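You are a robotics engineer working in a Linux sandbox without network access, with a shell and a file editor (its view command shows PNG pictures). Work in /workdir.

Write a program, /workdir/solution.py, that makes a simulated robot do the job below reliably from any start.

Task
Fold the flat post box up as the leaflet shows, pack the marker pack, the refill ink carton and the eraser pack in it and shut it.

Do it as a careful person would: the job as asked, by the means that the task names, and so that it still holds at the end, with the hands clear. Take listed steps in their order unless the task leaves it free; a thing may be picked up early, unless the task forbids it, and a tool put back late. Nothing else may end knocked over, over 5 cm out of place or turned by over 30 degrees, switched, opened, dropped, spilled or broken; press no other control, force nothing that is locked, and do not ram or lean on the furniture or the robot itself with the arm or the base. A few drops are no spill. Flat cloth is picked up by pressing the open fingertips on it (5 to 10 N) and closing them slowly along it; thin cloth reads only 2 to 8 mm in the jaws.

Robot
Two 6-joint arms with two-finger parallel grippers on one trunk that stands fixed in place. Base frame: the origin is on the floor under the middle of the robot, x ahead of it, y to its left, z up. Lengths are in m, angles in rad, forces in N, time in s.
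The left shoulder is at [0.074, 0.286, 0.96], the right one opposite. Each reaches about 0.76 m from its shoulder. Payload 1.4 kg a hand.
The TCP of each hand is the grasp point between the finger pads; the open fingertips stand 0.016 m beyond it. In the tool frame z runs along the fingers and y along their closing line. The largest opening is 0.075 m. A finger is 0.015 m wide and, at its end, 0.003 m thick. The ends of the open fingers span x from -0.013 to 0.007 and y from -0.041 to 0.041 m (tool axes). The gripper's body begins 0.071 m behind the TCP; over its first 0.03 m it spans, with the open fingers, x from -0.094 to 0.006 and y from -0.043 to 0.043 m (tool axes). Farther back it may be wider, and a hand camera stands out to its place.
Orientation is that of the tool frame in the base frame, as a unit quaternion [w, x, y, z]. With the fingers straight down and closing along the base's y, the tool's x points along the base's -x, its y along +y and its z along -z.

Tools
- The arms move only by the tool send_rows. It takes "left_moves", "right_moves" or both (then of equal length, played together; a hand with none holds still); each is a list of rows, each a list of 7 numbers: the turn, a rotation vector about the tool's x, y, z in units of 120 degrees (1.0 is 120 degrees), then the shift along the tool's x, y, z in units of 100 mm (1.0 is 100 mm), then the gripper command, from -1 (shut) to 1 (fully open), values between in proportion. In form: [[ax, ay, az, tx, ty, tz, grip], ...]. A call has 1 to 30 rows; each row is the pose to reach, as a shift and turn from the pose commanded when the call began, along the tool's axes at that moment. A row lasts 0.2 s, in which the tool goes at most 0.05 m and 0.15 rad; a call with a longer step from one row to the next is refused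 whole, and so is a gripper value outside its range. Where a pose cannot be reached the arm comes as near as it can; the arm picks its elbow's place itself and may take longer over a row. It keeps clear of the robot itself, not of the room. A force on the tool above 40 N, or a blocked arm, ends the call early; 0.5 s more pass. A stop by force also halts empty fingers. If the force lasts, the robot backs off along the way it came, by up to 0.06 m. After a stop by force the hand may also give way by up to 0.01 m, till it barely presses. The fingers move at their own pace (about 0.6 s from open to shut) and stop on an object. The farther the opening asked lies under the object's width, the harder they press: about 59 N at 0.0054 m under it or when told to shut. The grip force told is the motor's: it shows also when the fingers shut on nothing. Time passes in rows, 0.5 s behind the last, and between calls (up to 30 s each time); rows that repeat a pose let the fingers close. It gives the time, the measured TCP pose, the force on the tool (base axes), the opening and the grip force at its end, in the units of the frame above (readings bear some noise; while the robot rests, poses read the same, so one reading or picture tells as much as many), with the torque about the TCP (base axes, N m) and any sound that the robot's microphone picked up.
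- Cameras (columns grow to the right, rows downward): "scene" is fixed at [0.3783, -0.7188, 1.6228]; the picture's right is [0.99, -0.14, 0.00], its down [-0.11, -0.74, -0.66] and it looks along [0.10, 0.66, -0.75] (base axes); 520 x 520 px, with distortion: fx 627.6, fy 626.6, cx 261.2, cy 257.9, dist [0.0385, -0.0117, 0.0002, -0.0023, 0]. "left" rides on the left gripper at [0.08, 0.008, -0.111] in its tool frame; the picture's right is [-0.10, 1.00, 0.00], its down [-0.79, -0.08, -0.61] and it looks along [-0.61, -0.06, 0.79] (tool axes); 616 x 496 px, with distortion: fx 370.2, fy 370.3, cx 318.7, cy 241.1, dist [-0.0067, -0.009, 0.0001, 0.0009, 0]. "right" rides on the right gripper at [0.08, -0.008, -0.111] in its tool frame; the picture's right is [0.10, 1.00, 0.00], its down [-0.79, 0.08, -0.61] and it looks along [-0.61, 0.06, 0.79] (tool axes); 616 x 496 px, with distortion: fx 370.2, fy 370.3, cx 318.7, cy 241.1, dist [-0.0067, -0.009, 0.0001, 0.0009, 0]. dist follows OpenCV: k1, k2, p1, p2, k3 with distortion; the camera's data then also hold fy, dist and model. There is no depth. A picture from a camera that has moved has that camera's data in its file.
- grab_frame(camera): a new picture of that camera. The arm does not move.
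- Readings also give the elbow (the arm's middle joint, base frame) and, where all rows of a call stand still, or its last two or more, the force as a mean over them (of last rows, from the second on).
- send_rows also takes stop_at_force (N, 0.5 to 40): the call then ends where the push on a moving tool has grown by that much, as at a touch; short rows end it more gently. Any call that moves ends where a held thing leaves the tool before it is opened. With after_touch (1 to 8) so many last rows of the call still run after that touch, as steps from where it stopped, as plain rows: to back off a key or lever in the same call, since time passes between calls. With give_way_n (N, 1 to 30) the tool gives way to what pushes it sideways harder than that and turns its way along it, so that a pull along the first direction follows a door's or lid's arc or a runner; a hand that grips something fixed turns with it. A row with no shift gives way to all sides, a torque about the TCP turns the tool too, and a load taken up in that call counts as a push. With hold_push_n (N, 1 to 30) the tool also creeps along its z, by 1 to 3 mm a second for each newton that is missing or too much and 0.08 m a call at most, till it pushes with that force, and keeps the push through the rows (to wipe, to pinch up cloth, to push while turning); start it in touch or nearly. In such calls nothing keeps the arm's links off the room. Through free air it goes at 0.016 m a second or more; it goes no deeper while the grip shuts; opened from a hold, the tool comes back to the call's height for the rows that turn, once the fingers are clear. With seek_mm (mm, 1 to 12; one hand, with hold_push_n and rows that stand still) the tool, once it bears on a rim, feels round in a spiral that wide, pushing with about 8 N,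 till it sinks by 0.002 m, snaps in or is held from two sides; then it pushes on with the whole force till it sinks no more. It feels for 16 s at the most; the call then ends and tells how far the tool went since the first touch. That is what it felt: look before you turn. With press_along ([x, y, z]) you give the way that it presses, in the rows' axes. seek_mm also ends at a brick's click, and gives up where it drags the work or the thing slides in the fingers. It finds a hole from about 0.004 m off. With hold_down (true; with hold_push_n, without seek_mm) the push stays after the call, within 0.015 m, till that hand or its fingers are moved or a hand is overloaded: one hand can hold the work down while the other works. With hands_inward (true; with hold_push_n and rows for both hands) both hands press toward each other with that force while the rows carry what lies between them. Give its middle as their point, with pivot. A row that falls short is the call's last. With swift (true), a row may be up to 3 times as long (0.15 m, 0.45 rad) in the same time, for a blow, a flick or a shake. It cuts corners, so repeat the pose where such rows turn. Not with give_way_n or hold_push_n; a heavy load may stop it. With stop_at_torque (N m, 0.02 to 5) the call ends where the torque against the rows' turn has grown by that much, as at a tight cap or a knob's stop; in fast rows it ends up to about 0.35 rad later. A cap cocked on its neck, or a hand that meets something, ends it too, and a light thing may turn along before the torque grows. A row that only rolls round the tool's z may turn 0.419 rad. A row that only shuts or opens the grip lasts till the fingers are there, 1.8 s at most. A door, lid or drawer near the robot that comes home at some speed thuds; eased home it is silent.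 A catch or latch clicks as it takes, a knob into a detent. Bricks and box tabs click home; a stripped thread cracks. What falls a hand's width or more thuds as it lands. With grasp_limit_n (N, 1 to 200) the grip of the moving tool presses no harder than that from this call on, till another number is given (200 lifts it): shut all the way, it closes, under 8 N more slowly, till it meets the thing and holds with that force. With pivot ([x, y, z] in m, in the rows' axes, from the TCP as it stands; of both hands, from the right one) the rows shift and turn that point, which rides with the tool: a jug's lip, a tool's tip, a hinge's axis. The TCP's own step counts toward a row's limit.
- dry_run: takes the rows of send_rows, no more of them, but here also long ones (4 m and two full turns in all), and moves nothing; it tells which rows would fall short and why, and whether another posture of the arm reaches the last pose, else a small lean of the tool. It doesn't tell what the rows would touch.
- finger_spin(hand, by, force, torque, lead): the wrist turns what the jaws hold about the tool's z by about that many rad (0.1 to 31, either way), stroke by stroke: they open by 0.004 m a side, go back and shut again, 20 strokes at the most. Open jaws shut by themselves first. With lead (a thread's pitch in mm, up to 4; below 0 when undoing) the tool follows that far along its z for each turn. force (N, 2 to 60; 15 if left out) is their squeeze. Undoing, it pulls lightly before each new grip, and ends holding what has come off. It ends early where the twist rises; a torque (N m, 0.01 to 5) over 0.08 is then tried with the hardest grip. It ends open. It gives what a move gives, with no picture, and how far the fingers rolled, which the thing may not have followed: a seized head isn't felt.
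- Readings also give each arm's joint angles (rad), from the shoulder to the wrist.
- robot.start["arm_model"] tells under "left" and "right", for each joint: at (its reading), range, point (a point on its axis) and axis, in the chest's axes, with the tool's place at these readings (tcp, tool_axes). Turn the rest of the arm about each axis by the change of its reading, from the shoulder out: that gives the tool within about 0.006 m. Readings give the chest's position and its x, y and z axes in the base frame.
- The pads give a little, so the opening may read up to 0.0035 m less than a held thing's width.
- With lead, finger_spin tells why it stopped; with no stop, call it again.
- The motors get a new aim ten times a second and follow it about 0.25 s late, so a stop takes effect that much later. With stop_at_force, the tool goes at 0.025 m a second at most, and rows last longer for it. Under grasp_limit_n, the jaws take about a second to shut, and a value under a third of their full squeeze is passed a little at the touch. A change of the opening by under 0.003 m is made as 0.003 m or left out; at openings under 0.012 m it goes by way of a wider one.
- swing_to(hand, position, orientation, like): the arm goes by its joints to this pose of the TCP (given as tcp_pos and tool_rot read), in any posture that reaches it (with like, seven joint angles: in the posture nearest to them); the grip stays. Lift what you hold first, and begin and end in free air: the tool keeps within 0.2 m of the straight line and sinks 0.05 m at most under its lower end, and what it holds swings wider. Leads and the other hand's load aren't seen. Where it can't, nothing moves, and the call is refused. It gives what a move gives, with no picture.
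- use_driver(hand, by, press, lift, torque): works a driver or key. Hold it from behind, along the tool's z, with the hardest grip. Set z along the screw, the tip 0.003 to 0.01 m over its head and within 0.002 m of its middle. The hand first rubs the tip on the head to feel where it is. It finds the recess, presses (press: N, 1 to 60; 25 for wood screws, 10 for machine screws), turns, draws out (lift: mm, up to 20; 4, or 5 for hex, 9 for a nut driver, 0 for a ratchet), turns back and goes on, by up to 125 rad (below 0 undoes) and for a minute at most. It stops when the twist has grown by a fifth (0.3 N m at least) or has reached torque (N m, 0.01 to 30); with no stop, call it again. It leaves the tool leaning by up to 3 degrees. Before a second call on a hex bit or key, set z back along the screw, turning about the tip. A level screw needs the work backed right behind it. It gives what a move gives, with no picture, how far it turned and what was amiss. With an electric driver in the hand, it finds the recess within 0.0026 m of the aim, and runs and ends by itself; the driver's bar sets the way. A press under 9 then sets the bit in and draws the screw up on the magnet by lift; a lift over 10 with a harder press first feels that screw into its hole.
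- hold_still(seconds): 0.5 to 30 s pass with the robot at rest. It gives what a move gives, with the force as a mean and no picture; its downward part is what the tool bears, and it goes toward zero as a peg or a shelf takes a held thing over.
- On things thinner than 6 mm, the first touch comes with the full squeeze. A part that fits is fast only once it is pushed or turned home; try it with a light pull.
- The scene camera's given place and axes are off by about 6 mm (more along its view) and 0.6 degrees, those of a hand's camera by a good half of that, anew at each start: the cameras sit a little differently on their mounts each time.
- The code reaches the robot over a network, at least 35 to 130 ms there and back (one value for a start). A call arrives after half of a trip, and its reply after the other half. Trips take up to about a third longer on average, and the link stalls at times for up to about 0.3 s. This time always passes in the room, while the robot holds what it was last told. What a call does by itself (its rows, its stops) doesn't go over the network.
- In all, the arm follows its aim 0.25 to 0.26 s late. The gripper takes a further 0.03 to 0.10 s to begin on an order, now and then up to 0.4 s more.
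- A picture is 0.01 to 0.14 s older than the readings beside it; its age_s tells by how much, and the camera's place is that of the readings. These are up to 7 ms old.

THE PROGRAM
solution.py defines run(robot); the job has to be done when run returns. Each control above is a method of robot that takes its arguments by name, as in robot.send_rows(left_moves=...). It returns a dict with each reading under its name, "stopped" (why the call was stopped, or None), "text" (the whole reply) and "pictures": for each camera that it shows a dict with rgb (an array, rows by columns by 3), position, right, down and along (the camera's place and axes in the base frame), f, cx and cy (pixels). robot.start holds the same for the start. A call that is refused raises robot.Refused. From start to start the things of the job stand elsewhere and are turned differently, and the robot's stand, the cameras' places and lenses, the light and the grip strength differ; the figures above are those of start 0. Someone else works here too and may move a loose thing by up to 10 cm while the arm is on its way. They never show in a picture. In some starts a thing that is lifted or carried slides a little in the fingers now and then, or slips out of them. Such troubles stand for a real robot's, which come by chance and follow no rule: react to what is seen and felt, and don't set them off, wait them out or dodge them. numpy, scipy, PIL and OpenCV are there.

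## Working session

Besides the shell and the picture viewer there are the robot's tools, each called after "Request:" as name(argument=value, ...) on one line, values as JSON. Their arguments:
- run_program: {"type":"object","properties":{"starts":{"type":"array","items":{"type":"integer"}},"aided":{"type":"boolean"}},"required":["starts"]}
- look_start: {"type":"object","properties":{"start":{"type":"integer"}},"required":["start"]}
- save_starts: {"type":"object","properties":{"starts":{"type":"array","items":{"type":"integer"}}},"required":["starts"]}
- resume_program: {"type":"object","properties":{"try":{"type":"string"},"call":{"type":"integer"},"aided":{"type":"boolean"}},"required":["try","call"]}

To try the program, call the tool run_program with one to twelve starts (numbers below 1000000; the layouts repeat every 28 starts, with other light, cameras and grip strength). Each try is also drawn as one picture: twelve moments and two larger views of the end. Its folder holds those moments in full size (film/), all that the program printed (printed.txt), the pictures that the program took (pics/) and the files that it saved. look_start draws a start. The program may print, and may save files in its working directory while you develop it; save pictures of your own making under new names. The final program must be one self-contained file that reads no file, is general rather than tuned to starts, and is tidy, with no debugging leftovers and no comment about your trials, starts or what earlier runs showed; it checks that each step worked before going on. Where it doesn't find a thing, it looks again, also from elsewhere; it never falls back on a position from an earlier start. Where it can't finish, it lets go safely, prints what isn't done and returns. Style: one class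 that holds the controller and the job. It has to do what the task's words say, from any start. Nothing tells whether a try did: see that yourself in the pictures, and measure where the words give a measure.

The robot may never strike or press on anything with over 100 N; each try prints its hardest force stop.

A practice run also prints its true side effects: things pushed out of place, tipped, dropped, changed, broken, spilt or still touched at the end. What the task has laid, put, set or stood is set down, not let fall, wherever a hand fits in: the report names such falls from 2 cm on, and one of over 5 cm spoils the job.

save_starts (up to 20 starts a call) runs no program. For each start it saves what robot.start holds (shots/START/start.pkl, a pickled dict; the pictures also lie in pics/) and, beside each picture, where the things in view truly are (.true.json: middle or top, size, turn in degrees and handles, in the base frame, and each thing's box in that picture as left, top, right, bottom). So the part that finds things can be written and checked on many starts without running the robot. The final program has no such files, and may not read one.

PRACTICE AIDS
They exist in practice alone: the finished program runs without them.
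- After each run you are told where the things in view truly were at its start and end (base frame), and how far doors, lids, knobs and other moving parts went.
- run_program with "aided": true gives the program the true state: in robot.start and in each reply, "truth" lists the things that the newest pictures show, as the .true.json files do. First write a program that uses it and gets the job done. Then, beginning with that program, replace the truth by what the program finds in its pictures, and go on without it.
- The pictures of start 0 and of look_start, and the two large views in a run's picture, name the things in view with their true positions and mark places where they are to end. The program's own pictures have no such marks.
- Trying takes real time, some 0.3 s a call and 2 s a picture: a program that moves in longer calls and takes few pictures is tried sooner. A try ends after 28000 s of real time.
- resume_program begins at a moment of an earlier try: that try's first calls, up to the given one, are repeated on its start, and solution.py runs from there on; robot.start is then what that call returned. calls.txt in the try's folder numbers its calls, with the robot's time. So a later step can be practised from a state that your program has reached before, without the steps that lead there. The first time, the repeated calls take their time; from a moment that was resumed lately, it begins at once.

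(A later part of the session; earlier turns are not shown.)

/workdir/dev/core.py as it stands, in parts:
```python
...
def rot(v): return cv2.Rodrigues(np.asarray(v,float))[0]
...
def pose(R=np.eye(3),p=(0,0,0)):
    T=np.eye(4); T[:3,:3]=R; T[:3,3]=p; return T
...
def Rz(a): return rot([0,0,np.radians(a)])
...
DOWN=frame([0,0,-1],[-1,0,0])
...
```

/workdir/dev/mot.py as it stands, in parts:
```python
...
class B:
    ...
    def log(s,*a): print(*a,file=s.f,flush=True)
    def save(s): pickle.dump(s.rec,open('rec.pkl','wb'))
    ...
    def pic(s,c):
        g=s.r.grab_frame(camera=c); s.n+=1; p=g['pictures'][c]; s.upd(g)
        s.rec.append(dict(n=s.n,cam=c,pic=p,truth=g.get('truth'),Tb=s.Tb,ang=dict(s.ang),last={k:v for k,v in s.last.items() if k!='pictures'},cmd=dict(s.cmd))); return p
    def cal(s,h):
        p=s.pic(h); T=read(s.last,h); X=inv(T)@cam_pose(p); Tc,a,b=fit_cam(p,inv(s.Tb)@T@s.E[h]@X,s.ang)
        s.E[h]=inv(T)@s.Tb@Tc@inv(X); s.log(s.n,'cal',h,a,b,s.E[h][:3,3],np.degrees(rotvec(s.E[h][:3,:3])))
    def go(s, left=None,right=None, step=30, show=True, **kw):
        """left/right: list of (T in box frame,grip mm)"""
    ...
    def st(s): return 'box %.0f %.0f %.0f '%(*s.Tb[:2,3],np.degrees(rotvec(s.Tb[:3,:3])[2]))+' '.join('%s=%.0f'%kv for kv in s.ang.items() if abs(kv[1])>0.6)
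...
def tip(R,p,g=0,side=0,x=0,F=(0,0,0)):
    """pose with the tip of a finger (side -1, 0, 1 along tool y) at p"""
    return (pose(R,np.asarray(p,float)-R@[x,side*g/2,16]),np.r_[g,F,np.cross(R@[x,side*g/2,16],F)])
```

```bash
cd /workdir; ls; ls dev runs; wc -l dev/*.py
```

```text
dev
pics
runs
shots
solution.py
start0
v
dev:
base0.py
core.py
e1.py
e2.py
fit0.py
kin0.py
lg.sh
mk.sh
mock.py
model.py
mot.py
ortho.npy
ortho.py
t1.py

runs:
003_start0
004_start0
005_start0
006_start0
007_start0
008_start0
009_start0
010_start0
011_start0
012_start0
013_start0
014_start0
   32 dev/base0.py
   49 dev/core.py
   16 dev/e1.py
   32 dev/e2.py
   23 dev/fit0.py
   13 dev/kin0.py
   33 dev/mock.py
   78 dev/model.py
   73 dev/mot.py
   46 dev/ortho.py
   11 dev/t1.py
  406 total
```

```bash
cd /workdir/dev; cat core.py model.py
```

```text
import numpy as np, cv2, pickle
from scipy.spatial.transform import Rotation as Rot
np.set_printoptions(precision=1, suppress=True, linewidth=200)
HANDS=('left','right')
def unit(v): v=np.asarray(v,float); return v/np.linalg.norm(v)
def rot(v): return cv2.Rodrigues(np.asarray(v,float))[0]
def rotvec(R): return Rot.from_matrix(R).as_rotvec()
def pose(R=np.eye(3),p=(0,0,0)):
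    T=np.eye(4); T[:3,:3]=R; T[:3,3]=p; return T
def inv(T): return pose(T[:3,:3].T,-T[:3,:3].T@T[:3,3])
def apply(T,P): return np.asarray(P,float)@T[:3,:3].T+T[:3,3]
def Rx(a): return rot([np.radians(a),0,0])
def Ry(a): return rot([0,np.radians(a),0])
def Rz(a): return rot([0,0,np.radians(a)])
def frame(z,x):
    z=unit(z); x=unit(np.asarray(x,float)-z*(np.asarray(x,float)@z)); return np.column_stack([x,np.cross(z,x),z])
DOWN=frame([0,0,-1],[-1,0,0])
def blend(A,B,f): return pose(A[:3,:3]@rot(rotvec(A[:3,:3].T@B[:3,:3])*f),A[:3,3]+(B[:3,3]-A[:3,3])*f)
LO=np.array([-2.58,-1.536,0.035,-1.536,0.035,-2.059]); HI=np.array([3.02,2.059,3.054,1.536,3.107,2.059])
SIDE={'left':1,'right':-1}
def ik(h,T):
    """mm units. returns q, margin (rad)"""
    s=SIDE[h]; x,z=T[:3,0],T[:3,2]
    W=T[:3,3]-166.3*z-44*x-[60,300*s,960]
    a=np.arctan2(W[1],W[0]); e=np.array([np.cos(a),np.sin(a),0]); n=np.array([-e[1],e[0],0])
    yaw=np.arcsin(np.clip(z@n,-1,1)); pitch=np.arctan2(-z[2],z@e)
    r=W@e-20-74*np.cos(pitch); up=W[2]+74*np.sin(pitch); d=np.hypot(r,up); L1,L2=264,252.24
    if d>L1+L2-0.01: return np.zeros(6),-(d-L1-L2)/100-0.35
    q2=np.arctan2(r,up)-np.arccos((L1*L1+d*d-L2*L2)/(2*L1*d))
    bend=np.pi-np.arccos((L1*L1+L2*L2-d*d)/(2*L1*L2)); q3=bend+0.24017
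    q4=pitch-q2-(q3-np.pi/2)
    x0=-(e*np.sin(pitch)+np.array([0,0,np.cos(pitch)]))
    roll=np.arctan2(np.cross(x0,x)@z,x0@x)
    q=np.array([-s*a,q2,q3,q4,np.pi/2+s*yaw,-s*roll])
    return q,min((q-LO).min(),(HI-q).min(),bend-0.35)
def fk(h,q,allp=False):
    s=SIDE[h]
    P=np.array([[60,300*s,960],[80,300*s,960],[80,300*s,1224],[325,300*s,1284],[399,300*s,1284],[434.3,300*s,1284]],float)
    A=np.array([[0,0,-s],[0,1,0],[0,1,0],[0,1,0],[0,0,s],[-s,0,0]],float)
    T=np.eye(4); pts=[];ax=[]
    for p,a,v in zip(P,A,np.asarray(q)-[0,0,np.pi/2,0,np.pi/2,0]):
        pts.append(apply(T,p)); ax.append(T[:3,:3]@a); R=rot(a*v); T=T@pose(R,p-R@p)
    T=T@pose(frame([1,0,0],[0,0,-1]),[565.3,300*s,1240])
    return (T,np.array(pts),np.array(ax)) if allp else T
def jac(h,q):
    T,P,A=fk(h,q,True); return np.vstack([np.cross(A,T[:3,3]-P).T,A.T])
def read(r,h):
    q=r[h+'_tool_rot']; return pose(Rot.from_quat([q[1],q[2],q[3],q[0]]).as_matrix(),np.array(r[h+'_tcp_pos'])*1000)
def joints(r,h): return np.delete(r[h+'_joint angles'],2)
TH=2.8
def _mirror(P): return [(u,-v) for u,v in P[::-1]]
def _sym(P): return P+_mirror(P)
# name: parent, hinge point, hinge axis, outline (flat, mm)
PANELS={'base':(None,None,None,_sym([(61.6,91.5),(-61.6,91.5)])),
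 'front':('base',(-61.6,0),(0,1),_sym([(-61.6,92.8),(-109.6,92.8)])),
 'top':('front',(-109.6,0),(0,1),_sym([(-109.6,89.2),(-116.5,89.2)])),
 'inner':('top',(-116.5,0),(0,1),_sym([(-116.5,89.2),(-163.7,86.3)])),
 'back':('base',(61.6,0),(0,-1),_sym([(109.6,92),(61.6,92)])),
 'lid':('back',(109.6,0),(0,-1),_sym([(222.8,87.5),(109.6,87.5)])),
 'flap':('lid',(222.8,0),(0,-1),_sym([(262.8,71),(222.8,82.5)]))}
for _n,_s in (('L',1),('R',-1)):
    _m=(lambda P:P) if _s>0 else _mirror
    PANELS['side'+_n]=('base',(0,91.5*_s),(_s,0),_m([(58.2,91.5),(58.2,139.8),(-58.3,139.8),(-58.3,91.5)]))
    PANELS['fear'+_n]=('side'+_n,(-58.3,0),(0,1),_m([(-58.3,94.6),(-58.3,138.3),(-99.5,138.3),(-119.3,127.5),(-119.3,94.6)]))
    PANELS['bear'+_n]=('side'+_n,(58.2,0),(0,-1),_m([(113.5,94.6),(113.5,127.5),(94.5,138.3),(58.2,138.3),(58.2,94.6)]))
    PANELS['wing'+_n]=('lid',(0,86.8*_s),(_s,0),_m([(215.7,87.5),(201,127.6),(158,127.6),(135,114),(122,103),(117.3,95.5),(115.3,87.5)]))
HINGES=[n for n in PANELS if n!='base']
def panel_poses(ang):
    T={'base':np.eye(4)}
    for n in HINGES:
        par,p,a,_=PANELS[n]; p=np.array([*p,TH/2]); R=rot(np.array([*a,0])*np.radians(ang.get(n,0))); T[n]=T[par]@pose(R,p-R@p)
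    return T
def _samples(step=4):
    out=[]
    def add(n,a,b,kind):
        a,b=np.array(a,float),np.array(b,float); L=np.linalg.norm(b-a); k=max(1,int(L/step)); t=(b-a)/L
        for f in (np.arange(k)+.5)/k: out.append((list(PANELS).index(n),*(a+(b-a)*f),t[1],-t[0],kind))
    for n,(par,p,ax,P) in PANELS.items():
        lines=[(PANELS[m][1],PANELS[m][2]) for m in HINGES if m==n or PANELS[m][0]==n]
        for a,b in zip(P,P[1:]+P[:1]):
            crease=any(all(abs((q[0]-p0[0])*d[1]-(q[1]-p0[1])*d[0])<1 for q in (a,b)) for p0,d in lines)
            if n=='inner' and a[0]==b[0]==-163.7:
                for v0,v1,u in ((86,68,-163.7),(65,35,-166.4),(32,-32,-163.7),(-35,-65,-166.4),(-68,-86,-163.7)): add(n,(u,v0),(u,v1),0)
            else: add(n,a,b,int(crease))
    for v0,v1 in ((32,68.7),(-68.7,-32)):
        S=[(-58.3,v0),(-58.3,v1),(-53.3,v1),(-53.3,v0)]
        for a,b in zip(S,S[1:]+S[:1]): add('base',a,b,0)
    return np.array(out)
SAMPLES=_samples()
def cam_pose(p): 
    u,_,vt=np.linalg.svd(np.column_stack([p['right'],p['down'],p['along']])); return pose(u@vt,np.array(p['position'])*1000)
def project(p,C):
    z=np.maximum(C[...,2],1); x,y=C[...,0]/z,C[...,1]/z; k1,k2,p1,p2,_=p['dist']; r2=np.minimum(x*x+y*y,2); k=1+k1*r2+k2*r2*r2
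    return np.stack([(x*k+2*p1*x*y+p2*(r2+2*x*x))*p['f']+p['cx'],(y*k+p1*(r2+2*y*y)+2*p2*x*y)*p['fy']+p['cy']],-1)
def visible_edges(ang,eye,creases=False):
    """points, outward directions, tangents, panel index in box frame"""
    T=panel_poses(ang); S=SAMPLES if creases else SAMPLES[SAMPLES[:,5]==0]; idx=S[:,0].astype(int)
    M=np.array([T[n] for n in PANELS]); e=np.array([apply(inv(m),eye) for m in M]); face=np.where(e[:,2]>TH/2,TH,0.)
    P=np.einsum('nij,nj->ni',M[idx,:3],np.c_[S[:,1:3],face[idx],np.ones(len(S))]); N=np.einsum('nij,nj->ni',M[idx,:3,:2],S[:,3:5])
    Tn=np.cross(M[idx,:3,2],N); ok=np.ones(len(S),bool)
    for i,n in enumerate(PANELS):
        L=apply(inv(M[i]),P); poly=np.array(PANELS[n][3],float); d=np.roll(poly,-1,0)-poly; nn=np.c_[d[:,1],-d[:,0]]/np.linalg.norm(d,axis=1)[:,None]
        for z in (0,TH):
            f=(z-L[:,2])/(e[i,2]-L[:,2]+1e-9); X=L[:,:2]+f[:,None]*(e[i,:2]-L[:,:2])
            ok&=~((f>0.004)&(f<1)&((X@nn.T-(poly*nn).sum(1)).max(1)<0.5)&(idx!=i))
    return P[ok],N[ok],Tn[ok],idx[ok]
def draw(p,Tc,ang,scale=1):
    """Tc: camera in the box frame"""
    im=cv2.resize(p['rgb'],None,fx=scale,fy=scale,interpolation=cv2.INTER_CUBIC)
    P=visible_edges(ang,Tc[:3,3],True)[0]; C=apply(inv(Tc),P)
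    for x in project(p,C[C[:,2]>10]):
        x=((x+.5)*scale-.5).round().astype(int)
        if 0<=x[0]<im.shape[1]-1 and 0<=x[1]<im.shape[0]-1: im[x[1]:x[1]+2,x[0]:x[0]+2]=(255,0,255)
    return im
TN={'inner wall':'inner','wall top':'top','front wall':'front','left front ear':'fearL','right front ear':'fearR','left side':'sideL','right side':'sideR','back wall':'back','left back ear':'bearL','right back ear':'bearR','lid':'lid','left lid wing':'wingL','right lid wing':'wingR','lid flap':'flap'}
def true_state(truth):
    T={t['name']:t for t in truth}; ang={v:T['flat post box '+k]['now'] for k,v in TN.items() if 'flat post box '+k in T}
    if 'flat post box' not in T: return None,ang
    b=T['flat post box']; c=np.array(b['centre'])*1000; PP=panel_poses(ang); A=[[0,0,TH/2]];Bq=[c]
    for k,v in TN.items():
        ch=[v]
        while PANELS[ch[-1]][0]!='base': ch.append(PANELS[ch[-1]][0])
        if all(x in ang for x in ch) and v[:4] not in('fear','bear','wing'): A.append(apply(PP[v],[*PANELS[v][1],TH/2]));Bq.append(np.array(T['flat post box '+k]['pivot'])*1000)
    A,Bq=np.array(A),np.array(Bq); a,bq=A-A.mean(0),Bq-Bq.mean(0); y=np.radians(b['yaw']+90)
    yaw=np.arctan2((a[:,0]*bq[:,1]-a[:,1]*bq[:,0]).sum()+3000*np.sin(y),(a[:,:2]*bq[:,:2]).sum()+3000*np.cos(y)); R=rot([0,0,yaw]); p=Bq.mean(0)-R@A.mean(0); p[2]=740
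    ang['tilt']=b['tilt']
    return pose(R,p),ang
```

```bash
cd /workdir/dev; cat fit0.py mot.py e2.py mk.sh lg.sh mock.py
```

```text
def fit_cam(p,Tc0,ang,verbose=False):
    im=cv2.GaussianBlur(p['rgb'].astype('f4'),(0,0),0.7); L=np.log(im+8)
    F=np.dstack([L[...,1],3*(L[...,1]-L[...,0])]); Tc=Tc0.copy()
    grey=cv2.dilate((im[...,2]>im[...,0]*0.97).astype('u1'),np.ones((3,3))).astype('f4')
    x=np.zeros(6); W0=np.diag(1/np.array([10,10,10,.05,.05,.05])**2)
    for rng,sig in [(40,20),(30,12),(20,7),(12,4),(8,2.5),(6,1.5),(4,1),(4,.8),(4,.8)]:
        P,N,Tn,idx=visible_edges(ang,Tc[:3,3]); Ti=inv(Tc); C=apply(Ti,P); X=project(p,C)
        ok=(C[:,2]>30)&(X>3).all(1)&(X<np.array(im.shape[1::-1])-4).all(1); P,N,Tn,C,X=P[ok],N[ok],Tn[ok],C[ok],X[ok]
        if len(P)<10: return Tc0,0,0
        t=project(p,apply(Ti,P+Tn))-X; n=np.c_[t[:,1],-t[:,0]]/np.linalg.norm(t,axis=1)[:,None]; n*=np.sign(((project(p,apply(Ti,P+N))-X)*n).sum(1))[:,None]
        d=np.arange(-rng-3,rng+3.01,0.5); G=(X[:,None]+d[None,:,None]*n[:,None]).astype('f4')
        pr=cv2.remap(F,G[...,0],G[...,1],cv2.INTER_LINEAR,borderMode=cv2.BORDER_REPLICATE); gr=cv2.remap(grey,G[...,0],G[...,1],cv2.INTER_LINEAR)
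        g=(pr[:,4:-8]-pr[:,8:-4]); s=np.maximum(g.sum(-1),0)*(1-gr[:,:-12]); d=d[6:-6]
        pk=np.zeros_like(s); pk[:,1:-1]=(s[:,1:-1]>=s[:,:-2])&(s[:,1:-1]>s[:,2:]); s=pk*np.minimum(s/0.15,1)**2
        J=np.zeros((len(P),6))
        for k in range(3):
            e=np.eye(3)[k]; J[:,k]=((project(p,C-e*.1)-X)*n).sum(1)/.1; J[:,3+k]=((project(p,C-np.cross(e,C)*1e-3)-X)*n).sum(1)/1e-3
        dx=np.zeros(6)
        for it in range(5):
            w=s*np.exp(-.5*((d-(J@dx)[:,None])/sig)**2); W=w.sum(1); r=(w*d).sum(1)/(W+1e-9); W=W/(W+0.15)
            H=(J.T*W)@J/sig**2/4+W0; dx=np.linalg.solve(H,(J.T*W)@r/sig**2/4-W0@x)
        x+=dx; Tc=Tc@pose(rot(dx[3:]),dx[:3])
    return Tc,int(W.sum()),len(W)
FRIC=np.array([4.5,15,9.5,9.5,8,8])/1000; BIAS=np.array([0,5.5,0,1,0,0])/1000
STIFF=np.array([75,75,75,36,15,11.])
class B:
    def __init__(s, robot):
        s.r=robot; s.last=robot.start; s.rec=[]; s.f=open('log.txt','w'); s.n=0
        s.cmd={h:read(s.last,h) for h in HANDS}; s.aim=dict(s.cmd); s.dir={h:np.zeros(6) for h in HANDS}
        s.grip={h:np.r_[s.last[h+'_gripper_width']*1000,np.zeros(6)] for h in HANDS}; s.E={h:np.eye(4) for h in HANDS}; s.ang={}; s.states={}
        if s.last['time']>0.5:
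            import glob
            for f in sorted(glob.glob('/workdir/runs/*/state.pkl'))[::-1]:
                S=pickle.load(open(f,'rb')); k=[k for k in S if abs(S[k]['time']-s.last['time'])<5 and max(np.abs(read(s.last,h)-S[k]['read'][h]).max() for h in HANDS)<1.5]
                if k: k=min(k,key=lambda k:abs(S[k]['time']-s.last['time'])); s.__dict__.update(S[k]['vars']); s.log('resumed',f,k); break
            else: s.log('NO STATE')
        s.upd(s.last)
    def mark(s):
        import copy
        s.states[s.n]=dict(time=s.last['time'],read={h:read(s.last,h) for h in HANDS},vars=copy.deepcopy({k:getattr(s,k) for k in ('cmd','aim','dir','grip','E','ang','Tb','n')})); pickle.dump(s.states,open('state.pkl','wb'))
    def upd(s,r):
        if r.get('truth'):
            T,a=true_state(r['truth']); s.ang.update(a)
            if T is not None: s.Tb=T
    def log(s,*a): print(*a,file=s.f,flush=True)
    def save(s): pickle.dump(s.rec,open('rec.pkl','wb'))
    def at(s,h): return inv(s.Tb)@read(s.last,h)@s.E[h]
    def pic(s,c):
        g=s.r.grab_frame(camera=c); s.n+=1; p=g['pictures'][c]; s.upd(g)
        s.rec.append(dict(n=s.n,cam=c,pic=p,truth=g.get('truth'),Tb=s.Tb,ang=dict(s.ang),last={k:v for k,v in s.last.items() if k!='pictures'},cmd=dict(s.cmd))); return p
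    def cal(s,h):
        p=s.pic(h); T=read(s.last,h); X=inv(T)@cam_pose(p); Tc,a,b=fit_cam(p,inv(s.Tb)@T@s.E[h]@X,s.ang)
        s.E[h]=inv(T)@s.Tb@Tc@inv(X); s.log(s.n,'cal',h,a,b,s.E[h][:3,3],np.degrees(rotvec(s.E[h][:3,:3])))
    def go(s, left=None,right=None, step=30, show=True, **kw):
        """left/right: list of (T in box frame,grip mm)"""
        t={h:[(s.Tb@T@inv(s.E[h]),g) for T,g in (w if isinstance(w,list) else [w])] for h,w in zip(HANDS,(left,right)) if w is not None}
        tr={h:[] for h in t}; cur={h:(s.aim[h],s.grip[h]) for h in t}
        for i in range(max(map(len,t.values()))):
            N=1; nx={h:w[min(i,len(w)-1)] for h,w in t.items()}
            for h in t:
                D=inv(cur[h][0])@nx[h][0]
                N=max(N,int(np.ceil(np.linalg.norm((cur[h][1]-nx[h][1])[1:4])/2.5)),int(np.ceil(np.linalg.norm(D[:3,3])/step)),int(np.ceil(np.linalg.norm(rotvec(D[:3,:3]))/min(0.09,step*0.012))))
            for h in t:
                tr[h]+=[(blend(cur[h][0],nx[h][0],k/N),cur[h][1]+(nx[h][1]-cur[h][1])*k/N) for k in range(1,N+1)]
            cur=nx
        for h in t:
            m=min(ik(h,T)[1] for T,g in tr[h])
            if m<0.02: s.log('  !! margin',h,round(m,3),ik(h,tr[h][-1][0])); s.save(); raise Exception('reach')
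            q0=ik(h,s.aim[h])[0]; s.aim[h]=tr[h][-1][0]
            for i,(T,g) in enumerate(tr[h]):
                q=ik(h,T)[0]; s.dir[h]=np.clip(s.dir[h]+(q-q0)/0.004,-1,1); q0=q; tr[h][i]=(fk(h,q+s.dir[h]*FRIC-BIAS+jac(h,q).T@(g[1:].reshape(2,3)@s.Tb[:3,:3].T).ravel()/1000/STIFF),g)
        N=len(tr[h])
        for i in range(0,N,30):
            a={}
            for h in tr:
                a[h+'_moves']=[]
                for T,g in tr[h][i:i+30]:
                    D=inv(s.cmd[h])@T; a[h+'_moves'].append(list(map(float,np.r_[rotvec(D[:3,:3])/np.radians(120),D[:3,3]/100,np.clip(g[0]/37.5-1,-1,1)])))
                s.cmd[h],s.grip[h]=T,g
            s.last=s.r.send_rows(**a,**kw); s.n+=1; s.upd(s.last)
            s.rec.append(dict(n=s.n,last={k:v for k,v in s.last.items() if k!='pictures'},cmd=dict(s.cmd),aim=dict(s.aim)))
            ex={k:v for k,v in s.last.items() if not k.startswith(('left_','right_','chest','left joints allow','right joints allow')) and k not in('pictures','text','truth','time') and v}
            if ex: s.log('  ##',ex)
        s.mark()
        if show:
            o=[s.n]
            for h in t:
                T=s.at(h); o+=[h[0],apply(T,[0,0,16]),'e',T[:3,3]-(inv(s.Tb)@s.aim[h]@s.E[h])[:3,3],'F',(np.array(s.last[h+'_force'])@s.Tb[:3,:3]).round().astype(int),'w',round(s.last[h+'_gripper_width']*1000)]
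            s.log(*o,s.st())
        return s.last
    def st(s): return 'box %.0f %.0f %.0f '%(*s.Tb[:2,3],np.degrees(rotvec(s.Tb[:3,:3])[2]))+' '.join('%s=%.0f'%kv for kv in s.ang.items() if abs(kv[1])>0.6)
    def wait(s,t):
        s.last=s.r.hold_still(seconds=t); s.n+=1; s.upd(s.last); s.log(s.n,'wait',t,s.st()); s.mark()
def tip(R,p,g=0,side=0,x=0,F=(0,0,0)):
    """pose with the tip of a finger (side -1, 0, 1 along tool y) at p"""
    return (pose(R,np.asarray(p,float)-R@[x,side*g/2,16]),np.r_[g,F,np.cross(R@[x,side*g/2,16],F)])
def run(robot):
    b=B(robot)
    RR=Rz(40)@Ry(-20)@DOWN
    b.go(left=tip(Rx(-20)@DOWN,[0,170,60],0),right=[tip(RR,[0,-100,130]),tip(RR,[0,-30,30])],show=0)
    b.cal('left'); b.cal('right')
    b.go(right=[tip(RR,[0,-30,4]),tip(RR,[0,-30,4],F=(0,0,-22))],step=5)
    RL=Rx(-12)@DOWN; g=40; N=11
    def arc(a,r=36,off=3):
        a=np.radians(a); return [0,91.5+r*np.cos(a)+off*np.sin(a),1.4+r*np.sin(a)-off*np.cos(a)]
    for a,dw in ((3,0),(10,0),(10,4)):
        b.go(left=tip(RL,[0,152,12],g,1),show=0)
        b.go(left=[tip(RL,[0,150,0],g,1,F=(0,0,-2)),tip(RL,[0,138,0],g,1,F=(0,0,-2)),tip(RL,[0,138,0],g,1,F=(0,-N,-3)),tip(RL,arc(a,47,0),g,1,F=Rx(a)@[0,-N,1])],step=5)
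        if dw: b.wait(dw)
        b.go(left=[tip(RL,arc(2,47,0),g,1,F=(0,-N/2,-1)),tip(RL,arc(2,47,0),g,1),tip(RL,arc(2,56,0),g,1)],step=3)
        if b.ang['sideL']>3: break
    # ear law on the front ear's end
    RE=Rz(-90)@Rx(-12)@DOWN
    RE=Ry(-12)@Rz(-90)@DOWN
    def ear(a,r): a=np.radians(a); return [-58.3-r*np.cos(a),112,1.4+r*np.sin(a)]
    RS=Rx(-50)@DOWN
    b.go(left=[tip(RS,[0,155,10],g,1),tip(RS,[0,150,-1],g,1,F=(0,0,-2)),tip(RS,[0,125,-1],g,1,F=(0,-2,-2))],step=5)
    b.pic('left')
    b.go(left=[tip(RS,[0,155,2],g,1),tip(RS,[0,155,40],g,1)],step=8)
    b.go(left=tip(RE,[-130,112,25],g,-1)); b.cal('left')
    for a in (12,22,35,50):
        a0=b.ang['fearL']
        b.go(left=[tip(RE,ear(a0,70),g,-1,F=(0,0,-2*(a0<2))),tip(RE,ear(a0,60),g,-1,F=(0,0,-2*(a0<2))),tip(RE,ear(a0,60),g,-1,F=(7,0,-2)),tip(RE,ear(a,60),g,-1,F=Ry(a)@[7,0,1])],step=4)
        b.go(left=[tip(RE,ear(a*.5,60),g,-1,F=Ry(a/2)@[3,0,0]),tip(RE,ear(a*.5,60),g,-1),tip(RE,ear(a*.5,72),g,-1)],step=4)
        if b.ang['fearL']>10: break
    b.go(left=[tip(RE,ear(40,72),g,-1),tip(RE,ear(45,50),g,-1),tip(RE,ear(2,50),g,-1,F=(0,0,-4))],step=6)
    b.go(left=[tip(RE,ear(45,50),g,-1)],step=6)
    b.save()
cd /workdir/dev; cat core.py model.py fit0.py mot.py $1 > ../solution.py
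cd /workdir; date +%T; cat $(ls -d runs/* | tail -1)/log.txt | sed -E 's/ +/ /g; s/\[ /[/g'
"""kinematic stand-in for the robot: catches crashes, long rows and reach problems offline"""
import sys,os,json,pickle,runpy,numpy as np
sys.path.insert(0,'/workdir/dev'); from core import *
class Mock:
    class Refused(Exception): pass
    def __init__(s,n):
        s.start=pickle.load(open(f'/workdir/shots/{n}/start.pkl','rb')); s.truth=json.load(open(f'/workdir/shots/{n}/pics/000_scene.true.json'))['things']; s.start['truth']=s.truth
        s.T={h:read(s.start,h) for h in HANDS}; s.g={h:.075 for h in HANDS}; s.n=0
    def state(s):
        r=dict(s.start); r.pop('arm_model'); s.n+=1
        for h in HANDS:
            q=Rot.from_matrix(s.T[h][:3,:3]).as_quat(); r[h+'_tcp_pos']=list(s.T[h][:3,3]/1000); r[h+'_tool_rot']=[q[3],*q[:3]]; r[h+'_gripper_width']=s.g[h]; r[h+'_joint angles']=list(np.insert(ik(h,s.T[h])[0],2,0))
        return r
    def send_rows(s,**k):
        for h in HANDS:
            T0=s.T[h]
            for row in k.get(h+'_moves',[]):
                T=T0@pose(rot(np.array(row[:3])*np.radians(120)),np.array(row[3:6])*100); D=inv(s.T[h])@T
                if np.linalg.norm(D[:3,3])>50 or np.linalg.norm(rotvec(D[:3,:3]))>.15: raise s.Refused('long row')
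                if ik(h,T)[1]<-0.1: print('call',s.n+1,h,'short',ik(h,T)[0].round(2).tolist())
                s.T[h]=T; s.g[h]=(row[6]+1)*.0375
        return s.state()
    def hold_still(s,seconds): return s.state()
    def grab_frame(s,camera):
        p=dict(s.start['pictures'][camera]); s.n+=1
        if camera!='scene':
            M=s.T[camera]@inv(read(s.start,camera)); p['rgb']=p['rgb']*0
            for k in ('right','down','along'): p[k]=M[:3,:3]@p[k]
            p['position']=apply(M,p['position']*1000)/1000
        return dict(pictures={camera:p},truth=s.truth)
if __name__=='__main__':
    os.makedirs('/tmp/mock',exist_ok=True); os.chdir('/tmp/mock'); m=Mock(int(sys.argv[1]) if len(sys.argv)>1 else 0)
    runpy.run_path('/workdir/solution.py')['run'](m); print('mock ok',m.n)
```

```bash
cd /workdir; ls start0 start0/pics shots/0 shots/0/pics v; python3 -c "
import json
d=json.load(open('shots/0/pics/000_scene.true.json'))
for t in d['things']: print(t)
"
```

```text
shots/0:
pics
start.pkl

shots/0/pics:
000_left.json
000_left.png
000_left.true.json
000_right.json
000_right.png
000_right.true.json
000_scene.json
000_scene.png
000_scene.true.json

start0:
pics

start0/pics:
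000_left.json
000_left.png
000_right.json
000_right.png
000_scene.json
000_scene.png

v:
a.png
all0.png
all12.png
all24.png
leaf.png
{'name': 'flat post box', 'centre': [0.441, 0.028, 0.741], 'size': [0.183, 0.123, 0.003], 'yaw': -80.0, 'tilt': 0, 'foot_top_z': [0.74, 0.743], 'box': [193, 239, 286, 329]}
{'name': 'marker pack', 'centre': [0.481, -0.239, 0.758], 'size': [0.142, 0.042, 0.018], 'yaw': 106.0, 'tilt': 0, 'foot_top_z': [0.749, 0.767], 'box': [254, 360, 320, 451]}
{'name': 'flat post box inside', 'top': [0.442, 0.029, 0.743], 'size': [0.156, 0.086], 'yaw': -80.0}
{'name': 'refill ink carton', 'centre': [0.568, -0.238, 0.76], 'size': [0.072, 0.026, 0.022], 'yaw': 99.0, 'tilt': 0, 'foot_top_z': [0.749, 0.771], 'box': [324, 369, 359, 420]}
{'name': 'eraser pack', 'centre': [0.639, -0.19, 0.757], 'size': [0.066, 0.034, 0.017], 'yaw': 111.0, 'tilt': 0, 'foot_top_z': [0.749, 0.766], 'box': [355, 341, 398, 385]}
{'name': 'flat post box inner wall', 'centre': [0.303, 0.005, 0.741], 'handles': [[0.287, 0.002, 0.741]], 'moves': 'turns', 'axis': [-0.17, 0.99, 0.0], 'pivot': [0.326, 0.009, 0.741], 'now': -0.0, 'shut_open': [90.0, 0.0], 'box': [141, 263, 187, 342]}
{'name': 'flat post box wall top', 'centre': [0.329, 0.009, 0.741], 'moves': 'turns', 'axis': [-0.17, 0.99, 0.0], 'pivot': [0.333, 0.01, 0.741], 'now': -0.0, 'shut_open': [90.0, 0.0], 'box': [164, 262, 191, 337]}
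{'name': 'flat post box front wall', 'centre': [0.356, 0.014, 0.741], 'moves': 'turns', 'axis': [-0.17, 0.99, 0.0], 'pivot': [0.38, 0.018, 0.741], 'now': -0.0, 'shut_open': [90.0, 0.0], 'box': [167, 255, 219, 338]}
{'name': 'flat post box left front ear', 'centre': [0.335, 0.128, 0.741], 'handles': [[0.314, 0.114, 0.741]], 'moves': 'turns', 'axis': [-0.17, 0.99, 0.0], 'pivot': [0.364, 0.133, 0.741], 'now': -0.0, 'shut_open': [90.0, 0.0], 'box': [160, 238, 194, 261]}
{'name': 'flat post box right front ear', 'centre': [0.374, -0.1, 0.741], 'handles': [[0.351, -0.1, 0.741]], 'moves': 'turns', 'axis': [-0.17, 0.99, 0.0], 'pivot': [0.403, -0.096, 0.741], 'now': -0.0, 'shut_open': [90.0, 0.0], 'box': [187, 329, 228, 357]}
{'name': 'flat post box left side', 'centre': [0.421, 0.142, 0.741], 'moves': 'turns', 'axis': [0.99, 0.17, 0.0], 'pivot': [0.425, 0.119, 0.741], 'now': 0.0, 'shut_open': [90.0, 0.0], 'box': [188, 224, 252, 254]}
{'name': 'flat post box right side', 'centre': [0.46, -0.086, 0.741], 'moves': 'turns', 'axis': [-0.99, -0.17, 0.0], 'pivot': [0.456, -0.062, 0.741], 'now': 0.0, 'shut_open': [90.0, 0.0], 'box': [221, 311, 294, 351]}
{'name': 'flat post box back wall', 'centre': [0.525, 0.043, 0.741], 'moves': 'turns', 'axis': [0.17, -0.99, 0.0], 'pivot': [0.501, 0.039, 0.741], 'now': -0.0, 'shut_open': [90.0, 0.0], 'box': [254, 234, 312, 311]}
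{'name': 'flat post box left back ear', 'centre': [0.505, 0.156, 0.741], 'handles': [[0.527, 0.15, 0.741]], 'moves': 'turns', 'axis': [0.17, -0.99, 0.0], 'pivot': [0.479, 0.153, 0.741], 'now': 0.0, 'shut_open': [90.0, 0.0], 'box': [246, 220, 279, 239]}
{'name': 'flat post box right back ear', 'centre': [0.544, -0.071, 0.741], 'handles': [[0.563, -0.064, 0.741]], 'moves': 'turns', 'axis': [0.17, -0.99, 0.0], 'pivot': [0.518, -0.076, 0.741], 'now': 0.0, 'shut_open': [90.0, 0.0], 'box': [286, 304, 321, 332]}
{'name': 'flat post box lid', 'centre': [0.605, 0.056, 0.741], 'moves': 'turns', 'axis': [0.17, -0.99, 0.0], 'pivot': [0.549, 0.047, 0.741], 'now': -0.0, 'shut_open': [90.0, 0.0], 'box': [278, 222, 369, 302]}
```

View /workdir/start0/pics/000_scene.png

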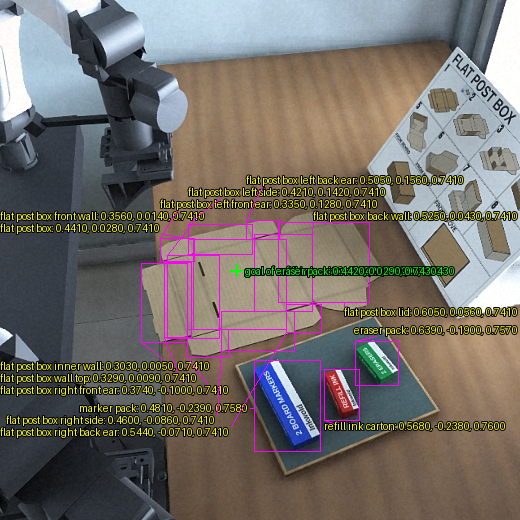

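```bash
cd /workdir/dev; cat > e3.py <<'EOF'
def wp(R,p,g,F=(0,0,0),at=None):
    """p: middle between the fingertips; F applied at point at"""
    T=pose(R,np.asarray(p,float)-R@[0,0,16]); at=p if at is None else at
    return (T,np.r_[g,F,np.cross(np.asarray(at,float)-T[:3,3],F)])
def pinch(H,out,L,a,span,press,push,share=1,dx=0,lean=0,az=None,dz=0):
    """H hinge point (u,v); out: outward unit dir; returns waypoint"""
    o=np.array([*out,0.]); z=np.array([0,0,1.]); H=np.array([*H,1.4+dz])+o*dx; a=np.radians(a)
    E=H+o*(L*np.cos(a)+1.4*np.sin(a))+z*(L*np.sin(a)-1.4*np.cos(a)); t=np.arcsin((E[2]-2.8-dz)/span)
    t-=np.radians(lean); I=E-span*(o*np.cos(t)+z*np.sin(t))
    R=rot(np.cross(o,z)*t)@Rz(az)@DOWN
    return wp(R,(E+I)/2,span,-z*press-o*push,E+(I-E)*share)
def run(robot):
    b=B(robot)
    def trial(h,name,H,out,L,az,press,push,top=35):
        P=lambda *a,**k: pinch(H,out,L,*a,az=az,**k)
        b.go(**{h:P(0,73,0,0,dx=5,lean=4,dz=25)},show=0); b.cal(h)
        b.go(**{h:[P(0,73,0,0,dx=5,lean=4,dz=3),P(0,73,3,0,0,dx=5,lean=4),P(0,73,3,2,0,dx=-2,lean=4),P(0,73,press,push,.5,dx=-2),P(0,69,press,push,.6,dx=-2),P(0,69,press,push,.6,dx=-2)]},step=5)
        b.go(**{h:[P(a,66-3*i,press,push,1,dx=-1) for i,a in enumerate(np.linspace(3,top,6))]},step=10)
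        b.pic(h); b.log('   ',name,press,push,'->',b.st())
        b.go(**{h:[P(top,51,3,0),P(top,70,0,0,dx=15),P(top,70,0,0,dx=15,dz=30)]},step=10,show=0); b.pic(h); b.log('    rest',b.st())
        return b.ang[name]>6
    for pr,pu in ((15,0),(22,0),(30,0),(25,10),(28,16)):
        if trial('left','sideL',(20,91.5),(0,1),48.3,0,pr,pu): break
    b.go(left=tip(DOWN,[-60,280,150],70),show=0)
    b.go(right=tip(DOWN,[0,-150,150],70),show=0)
    for pr,pu in ((12,6),(16,8),(20,10),(25,13),(28,18)):
        if trial('right','sideR',(20,-91.5),(0,-1),48.3,0,pr,pu): break
    b.save()
EOF
sh mk.sh e3.py; python3 mock.py 0 | tail -5; tail -3 /tmp/mock/log.txt
```

```text
2 cal left 0 226 [-0.  0. -0.] [-0. -0. -0.]
3 l [ -4.  125.3 -35.9] e [-22.9  20.6 -37.3] F [0 2 0] w 69 box 441 28 10 
  !! margin left 0.002 (array([0.5, 1.3, 0.6, 1.5, 2. , 0.7]), np.float64(0.001848251567293957))Traceback (most recent call last):
  File "/workdir/dev/mock.py", line 33, in <module>
    runpy.run_path('/workdir/solution.py')['run'](m); print('mock ok',m.n)
    ~~~~~~~~~~~~~~~~~~~~~~~~~~~~~~~~~~~~~~~~~~~~~^^^
  File "/workdir/solution.py", line 246, in run
    if trial('left','sideL',(20,91.5),(0,1),48.3,0,pr,pu): break
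       ~~~~~^^^^^^^^^^^^^^^^^^^^^^^^^^^^^^^^^^^^^^^^^^^^^
  File "/workdir/solution.py", line 241, in trial
    b.go(**{h:[P(a,66-3*i,press,push,1,dx=-1) for i,a in enumerate(np.linspace(3,top,6))]},step=10)
    ~~~~^^^^^^^^^^^^^^^^^^^^^^^^^^^^^^^^^^^^^^^^^^^^^^^^^^^^^^^^^^^^^^^^^^^^^^^^^^^^^^^^^^^^^^^^^^^
  File "/workdir/solution.py", line 195, in go
    if m<0.02: s.log('  !! margin',h,round(m,3),ik(h,tr[h][-1][0])); s.save(); raise Exception('reach')
                                                                               ^^^^^^^^^^^^^^^^^^^^^^^^
Exception: reach
```

```bash
cd /workdir/dev; sed -i 's/(20,91.5)/(-25,91.5)/; s/(20,-91.5)/(-25,-91.5)/; s/top=35/top=30/' e3.py; sh mk.sh e3.py; python3 mock.py 0 2>&1| tail -3; tail -1 /tmp/mock/log.txt
```

```text
mock ok 72
    rest box 441 28 10 
```

Request:
run_program(starts=[0], aided=true)

```text
start 0: the program crashed; ended at 52 s after 28 calls; force stops 0; side effects: post box is still touched; picture: runs/015_start0/film.png
truly, at the start (base frame, m): flat post box middle [0.441, 0.028, 0.741], turned -80.0 degrees; marker pack middle [0.481, -0.239, 0.758], turned 106.0 degrees; flat post box inside top [0.442, 0.029, 0.743], turned -80.0 degrees; refill ink carton middle [0.568, -0.238, 0.76], turned 99.0 degrees; eraser pack middle [0.639, -0.19, 0.757], turned 111.0 degrees; flat post box inner wall middle [0.303, 0.005, 0.741], turned to -0.0 degrees (shut 90.0, open 0.0); flat post box wall top middle [0.329, 0.009, 0.741], turned to -0.0 degrees (shut 90.0, open 0.0); flat post box front wall middle [0.356, 0.014, 0.741], turned to -0.0 degrees (shut 90.0, open 0.0); flat post box left front ear middle [0.335, 0.128, 0.741], turned to -0.0 degrees (shut 90.0, open 0.0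); flat post box right front ear middle [0.374, -0.1, 0.741], turned to -0.0 degrees (shut 90.0, open 0.0); flat post box left side middle [0.421, 0.142, 0.741], turned to 0.0 degrees (shut 90.0, open 0.0); flat post box right side middle [0.46, -0.086, 0.741], turned to 0.0 degrees (shut 90.0, open 0.0); flat post box back wall middle [0.525, 0.043, 0.741], turned to -0.0 degrees (shut 90.0, open 0.0); flat post box left back ear middle [0.505, 0.156, 0.741], turned to 0.0 degrees (shut 90.0, open 0.0); flat post box right back ear middle [0.544, -0.071, 0.741], turned to 0.0 degrees (shut 90.0, open 0.0); flat post box lid middle [0.605, 0.056, 0.741], turned to -0.0 degrees (shut 90.0, open 0.0)
truly, at the end (base frame, m): flat post box middle [0.441, 0.034, 0.741], turned -81.0 degrees; marker pack middle [0.481, -0.239, 0.758], turned 106.0 degrees; flat post box inside top [0.443, 0.034, 0.743], turned -81.0 degrees; refill ink carton middle [0.568, -0.238, 0.76], turned 99.0 degrees; eraser pack middle [0.639, -0.19, 0.757], turned 111.0 degrees; flat post box right side middle [0.46, -0.081, 0.742], turned to 0.6 degrees (shut 90.0, open 0.0); flat post box right front ear middle [0.374, -0.095, 0.742], turned to 0.0 degrees (shut 90.0, open 0.0); flat post box right back ear middle [0.544, -0.066, 0.742], turned to 0.0 degrees (shut 90.0, open 0.0); flat post box front wall middle [0.357, 0.02, 0.742], turned to 0.0 degrees (shut 90.0, open 0.0); flat post box wall top middle [0.33, 0.015, 0.742], turned to -0.0 degrees (shut 90.0, open 0.0); flat post box back wall middle [0.526, 0.048, 0.741], turned to 0.0 degrees (shut 90.0, open 0.0); flat post box inner wall middle [0.303, 0.011, 0.742], turned to 0.0 degrees (shut 90.0, open 0.0); flat post box right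 lid wing middle [0.625, -0.042, 0.742], turned to 0.0 degrees (shut 90.0, open 0.0); goods work board middle [0.564, -0.219, 0.744], turned 104.0 degrees; flat post box lid middle [0.605, 0.061, 0.742], turned to -0.0 degrees (shut 90.0, open 0.0); flat post box left side middle [0.423, 0.147, 0.747], turned to 12.2 degrees (shut 90.0, open 0.0)
truly, parts that move: flat post box inner wall turns from 90 (shut) to 0 (open) degrees: -0 at the start, -0 to -0 on the way, 0 at the end; flat post box wall top turns from 90 (shut) to 0 (open) degrees: -0 at the start, -0 to -0 on the way, -0 at the end; flat post box front wall turns from 90 (shut) to 0 (open) degrees: -0 at the start, -0 to 0.1 on the way, 0 at the end; flat post box left front ear turns from 90 (shut) to 0 (open) degrees: -0 at the start, -0 to -0 on the way, 0 at the end; flat post box right front ear turns from 90 (shut) to 0 (open) degrees: -0 at the start, -0 to -0 on the way, 0 at the end; flat post box left side turns from 90 (shut) to 0 (open) degrees: 0 at the start, 0 to 32 on the way, 12.2 at the end; flat post box right side turns from 90 (shut) to 0 (open) degrees: 0 at the start, 0 to 0.6 on the way, 0.6 at the end; flat post box back wall turns from 90 (shut) to 0 (open) degrees: -0 at the start, -0 to -0 on the way, 0 at the end
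Traceback (most recent call last):
  File "solution.py", line 250, in run
    if trial('right','sideR',(-25,-91.5),(0,-1),48.3,0,pr,pu): break
       ~~~~~^^^^^^^^^^^^^^^^^^^^^^^^^^^^^^^^^^^^^^^^^^^^^^^^^
  File "solution.py", line 243, in trial
    b.go(**{h:[P(top,51,3,0),P(top,70,0,0,dx=15),P(top,70,0,0,dx=15,dz=30)]},step=10,show=0); b.pic(h); b.log('    rest',b.st())
    ~~~~^^^^^^^^^^^^^^^^^^^^^^^^^^^^^^^^^^^^^^^^^^^^^^^^^^^^^^^^^^^^^^^^^^^^^^^^^^^^^^^^^^^^
  File "solution.py", line 195, in go
    if m<0.02: s.log('  !! margin',h,round(m,3),ik(h,tr[h][-1][0])); s.save(); raise Exception('reach')
                                                                               ^^^^^^^^^^^^^^^^^^^^^^^^
Exception: reach
```

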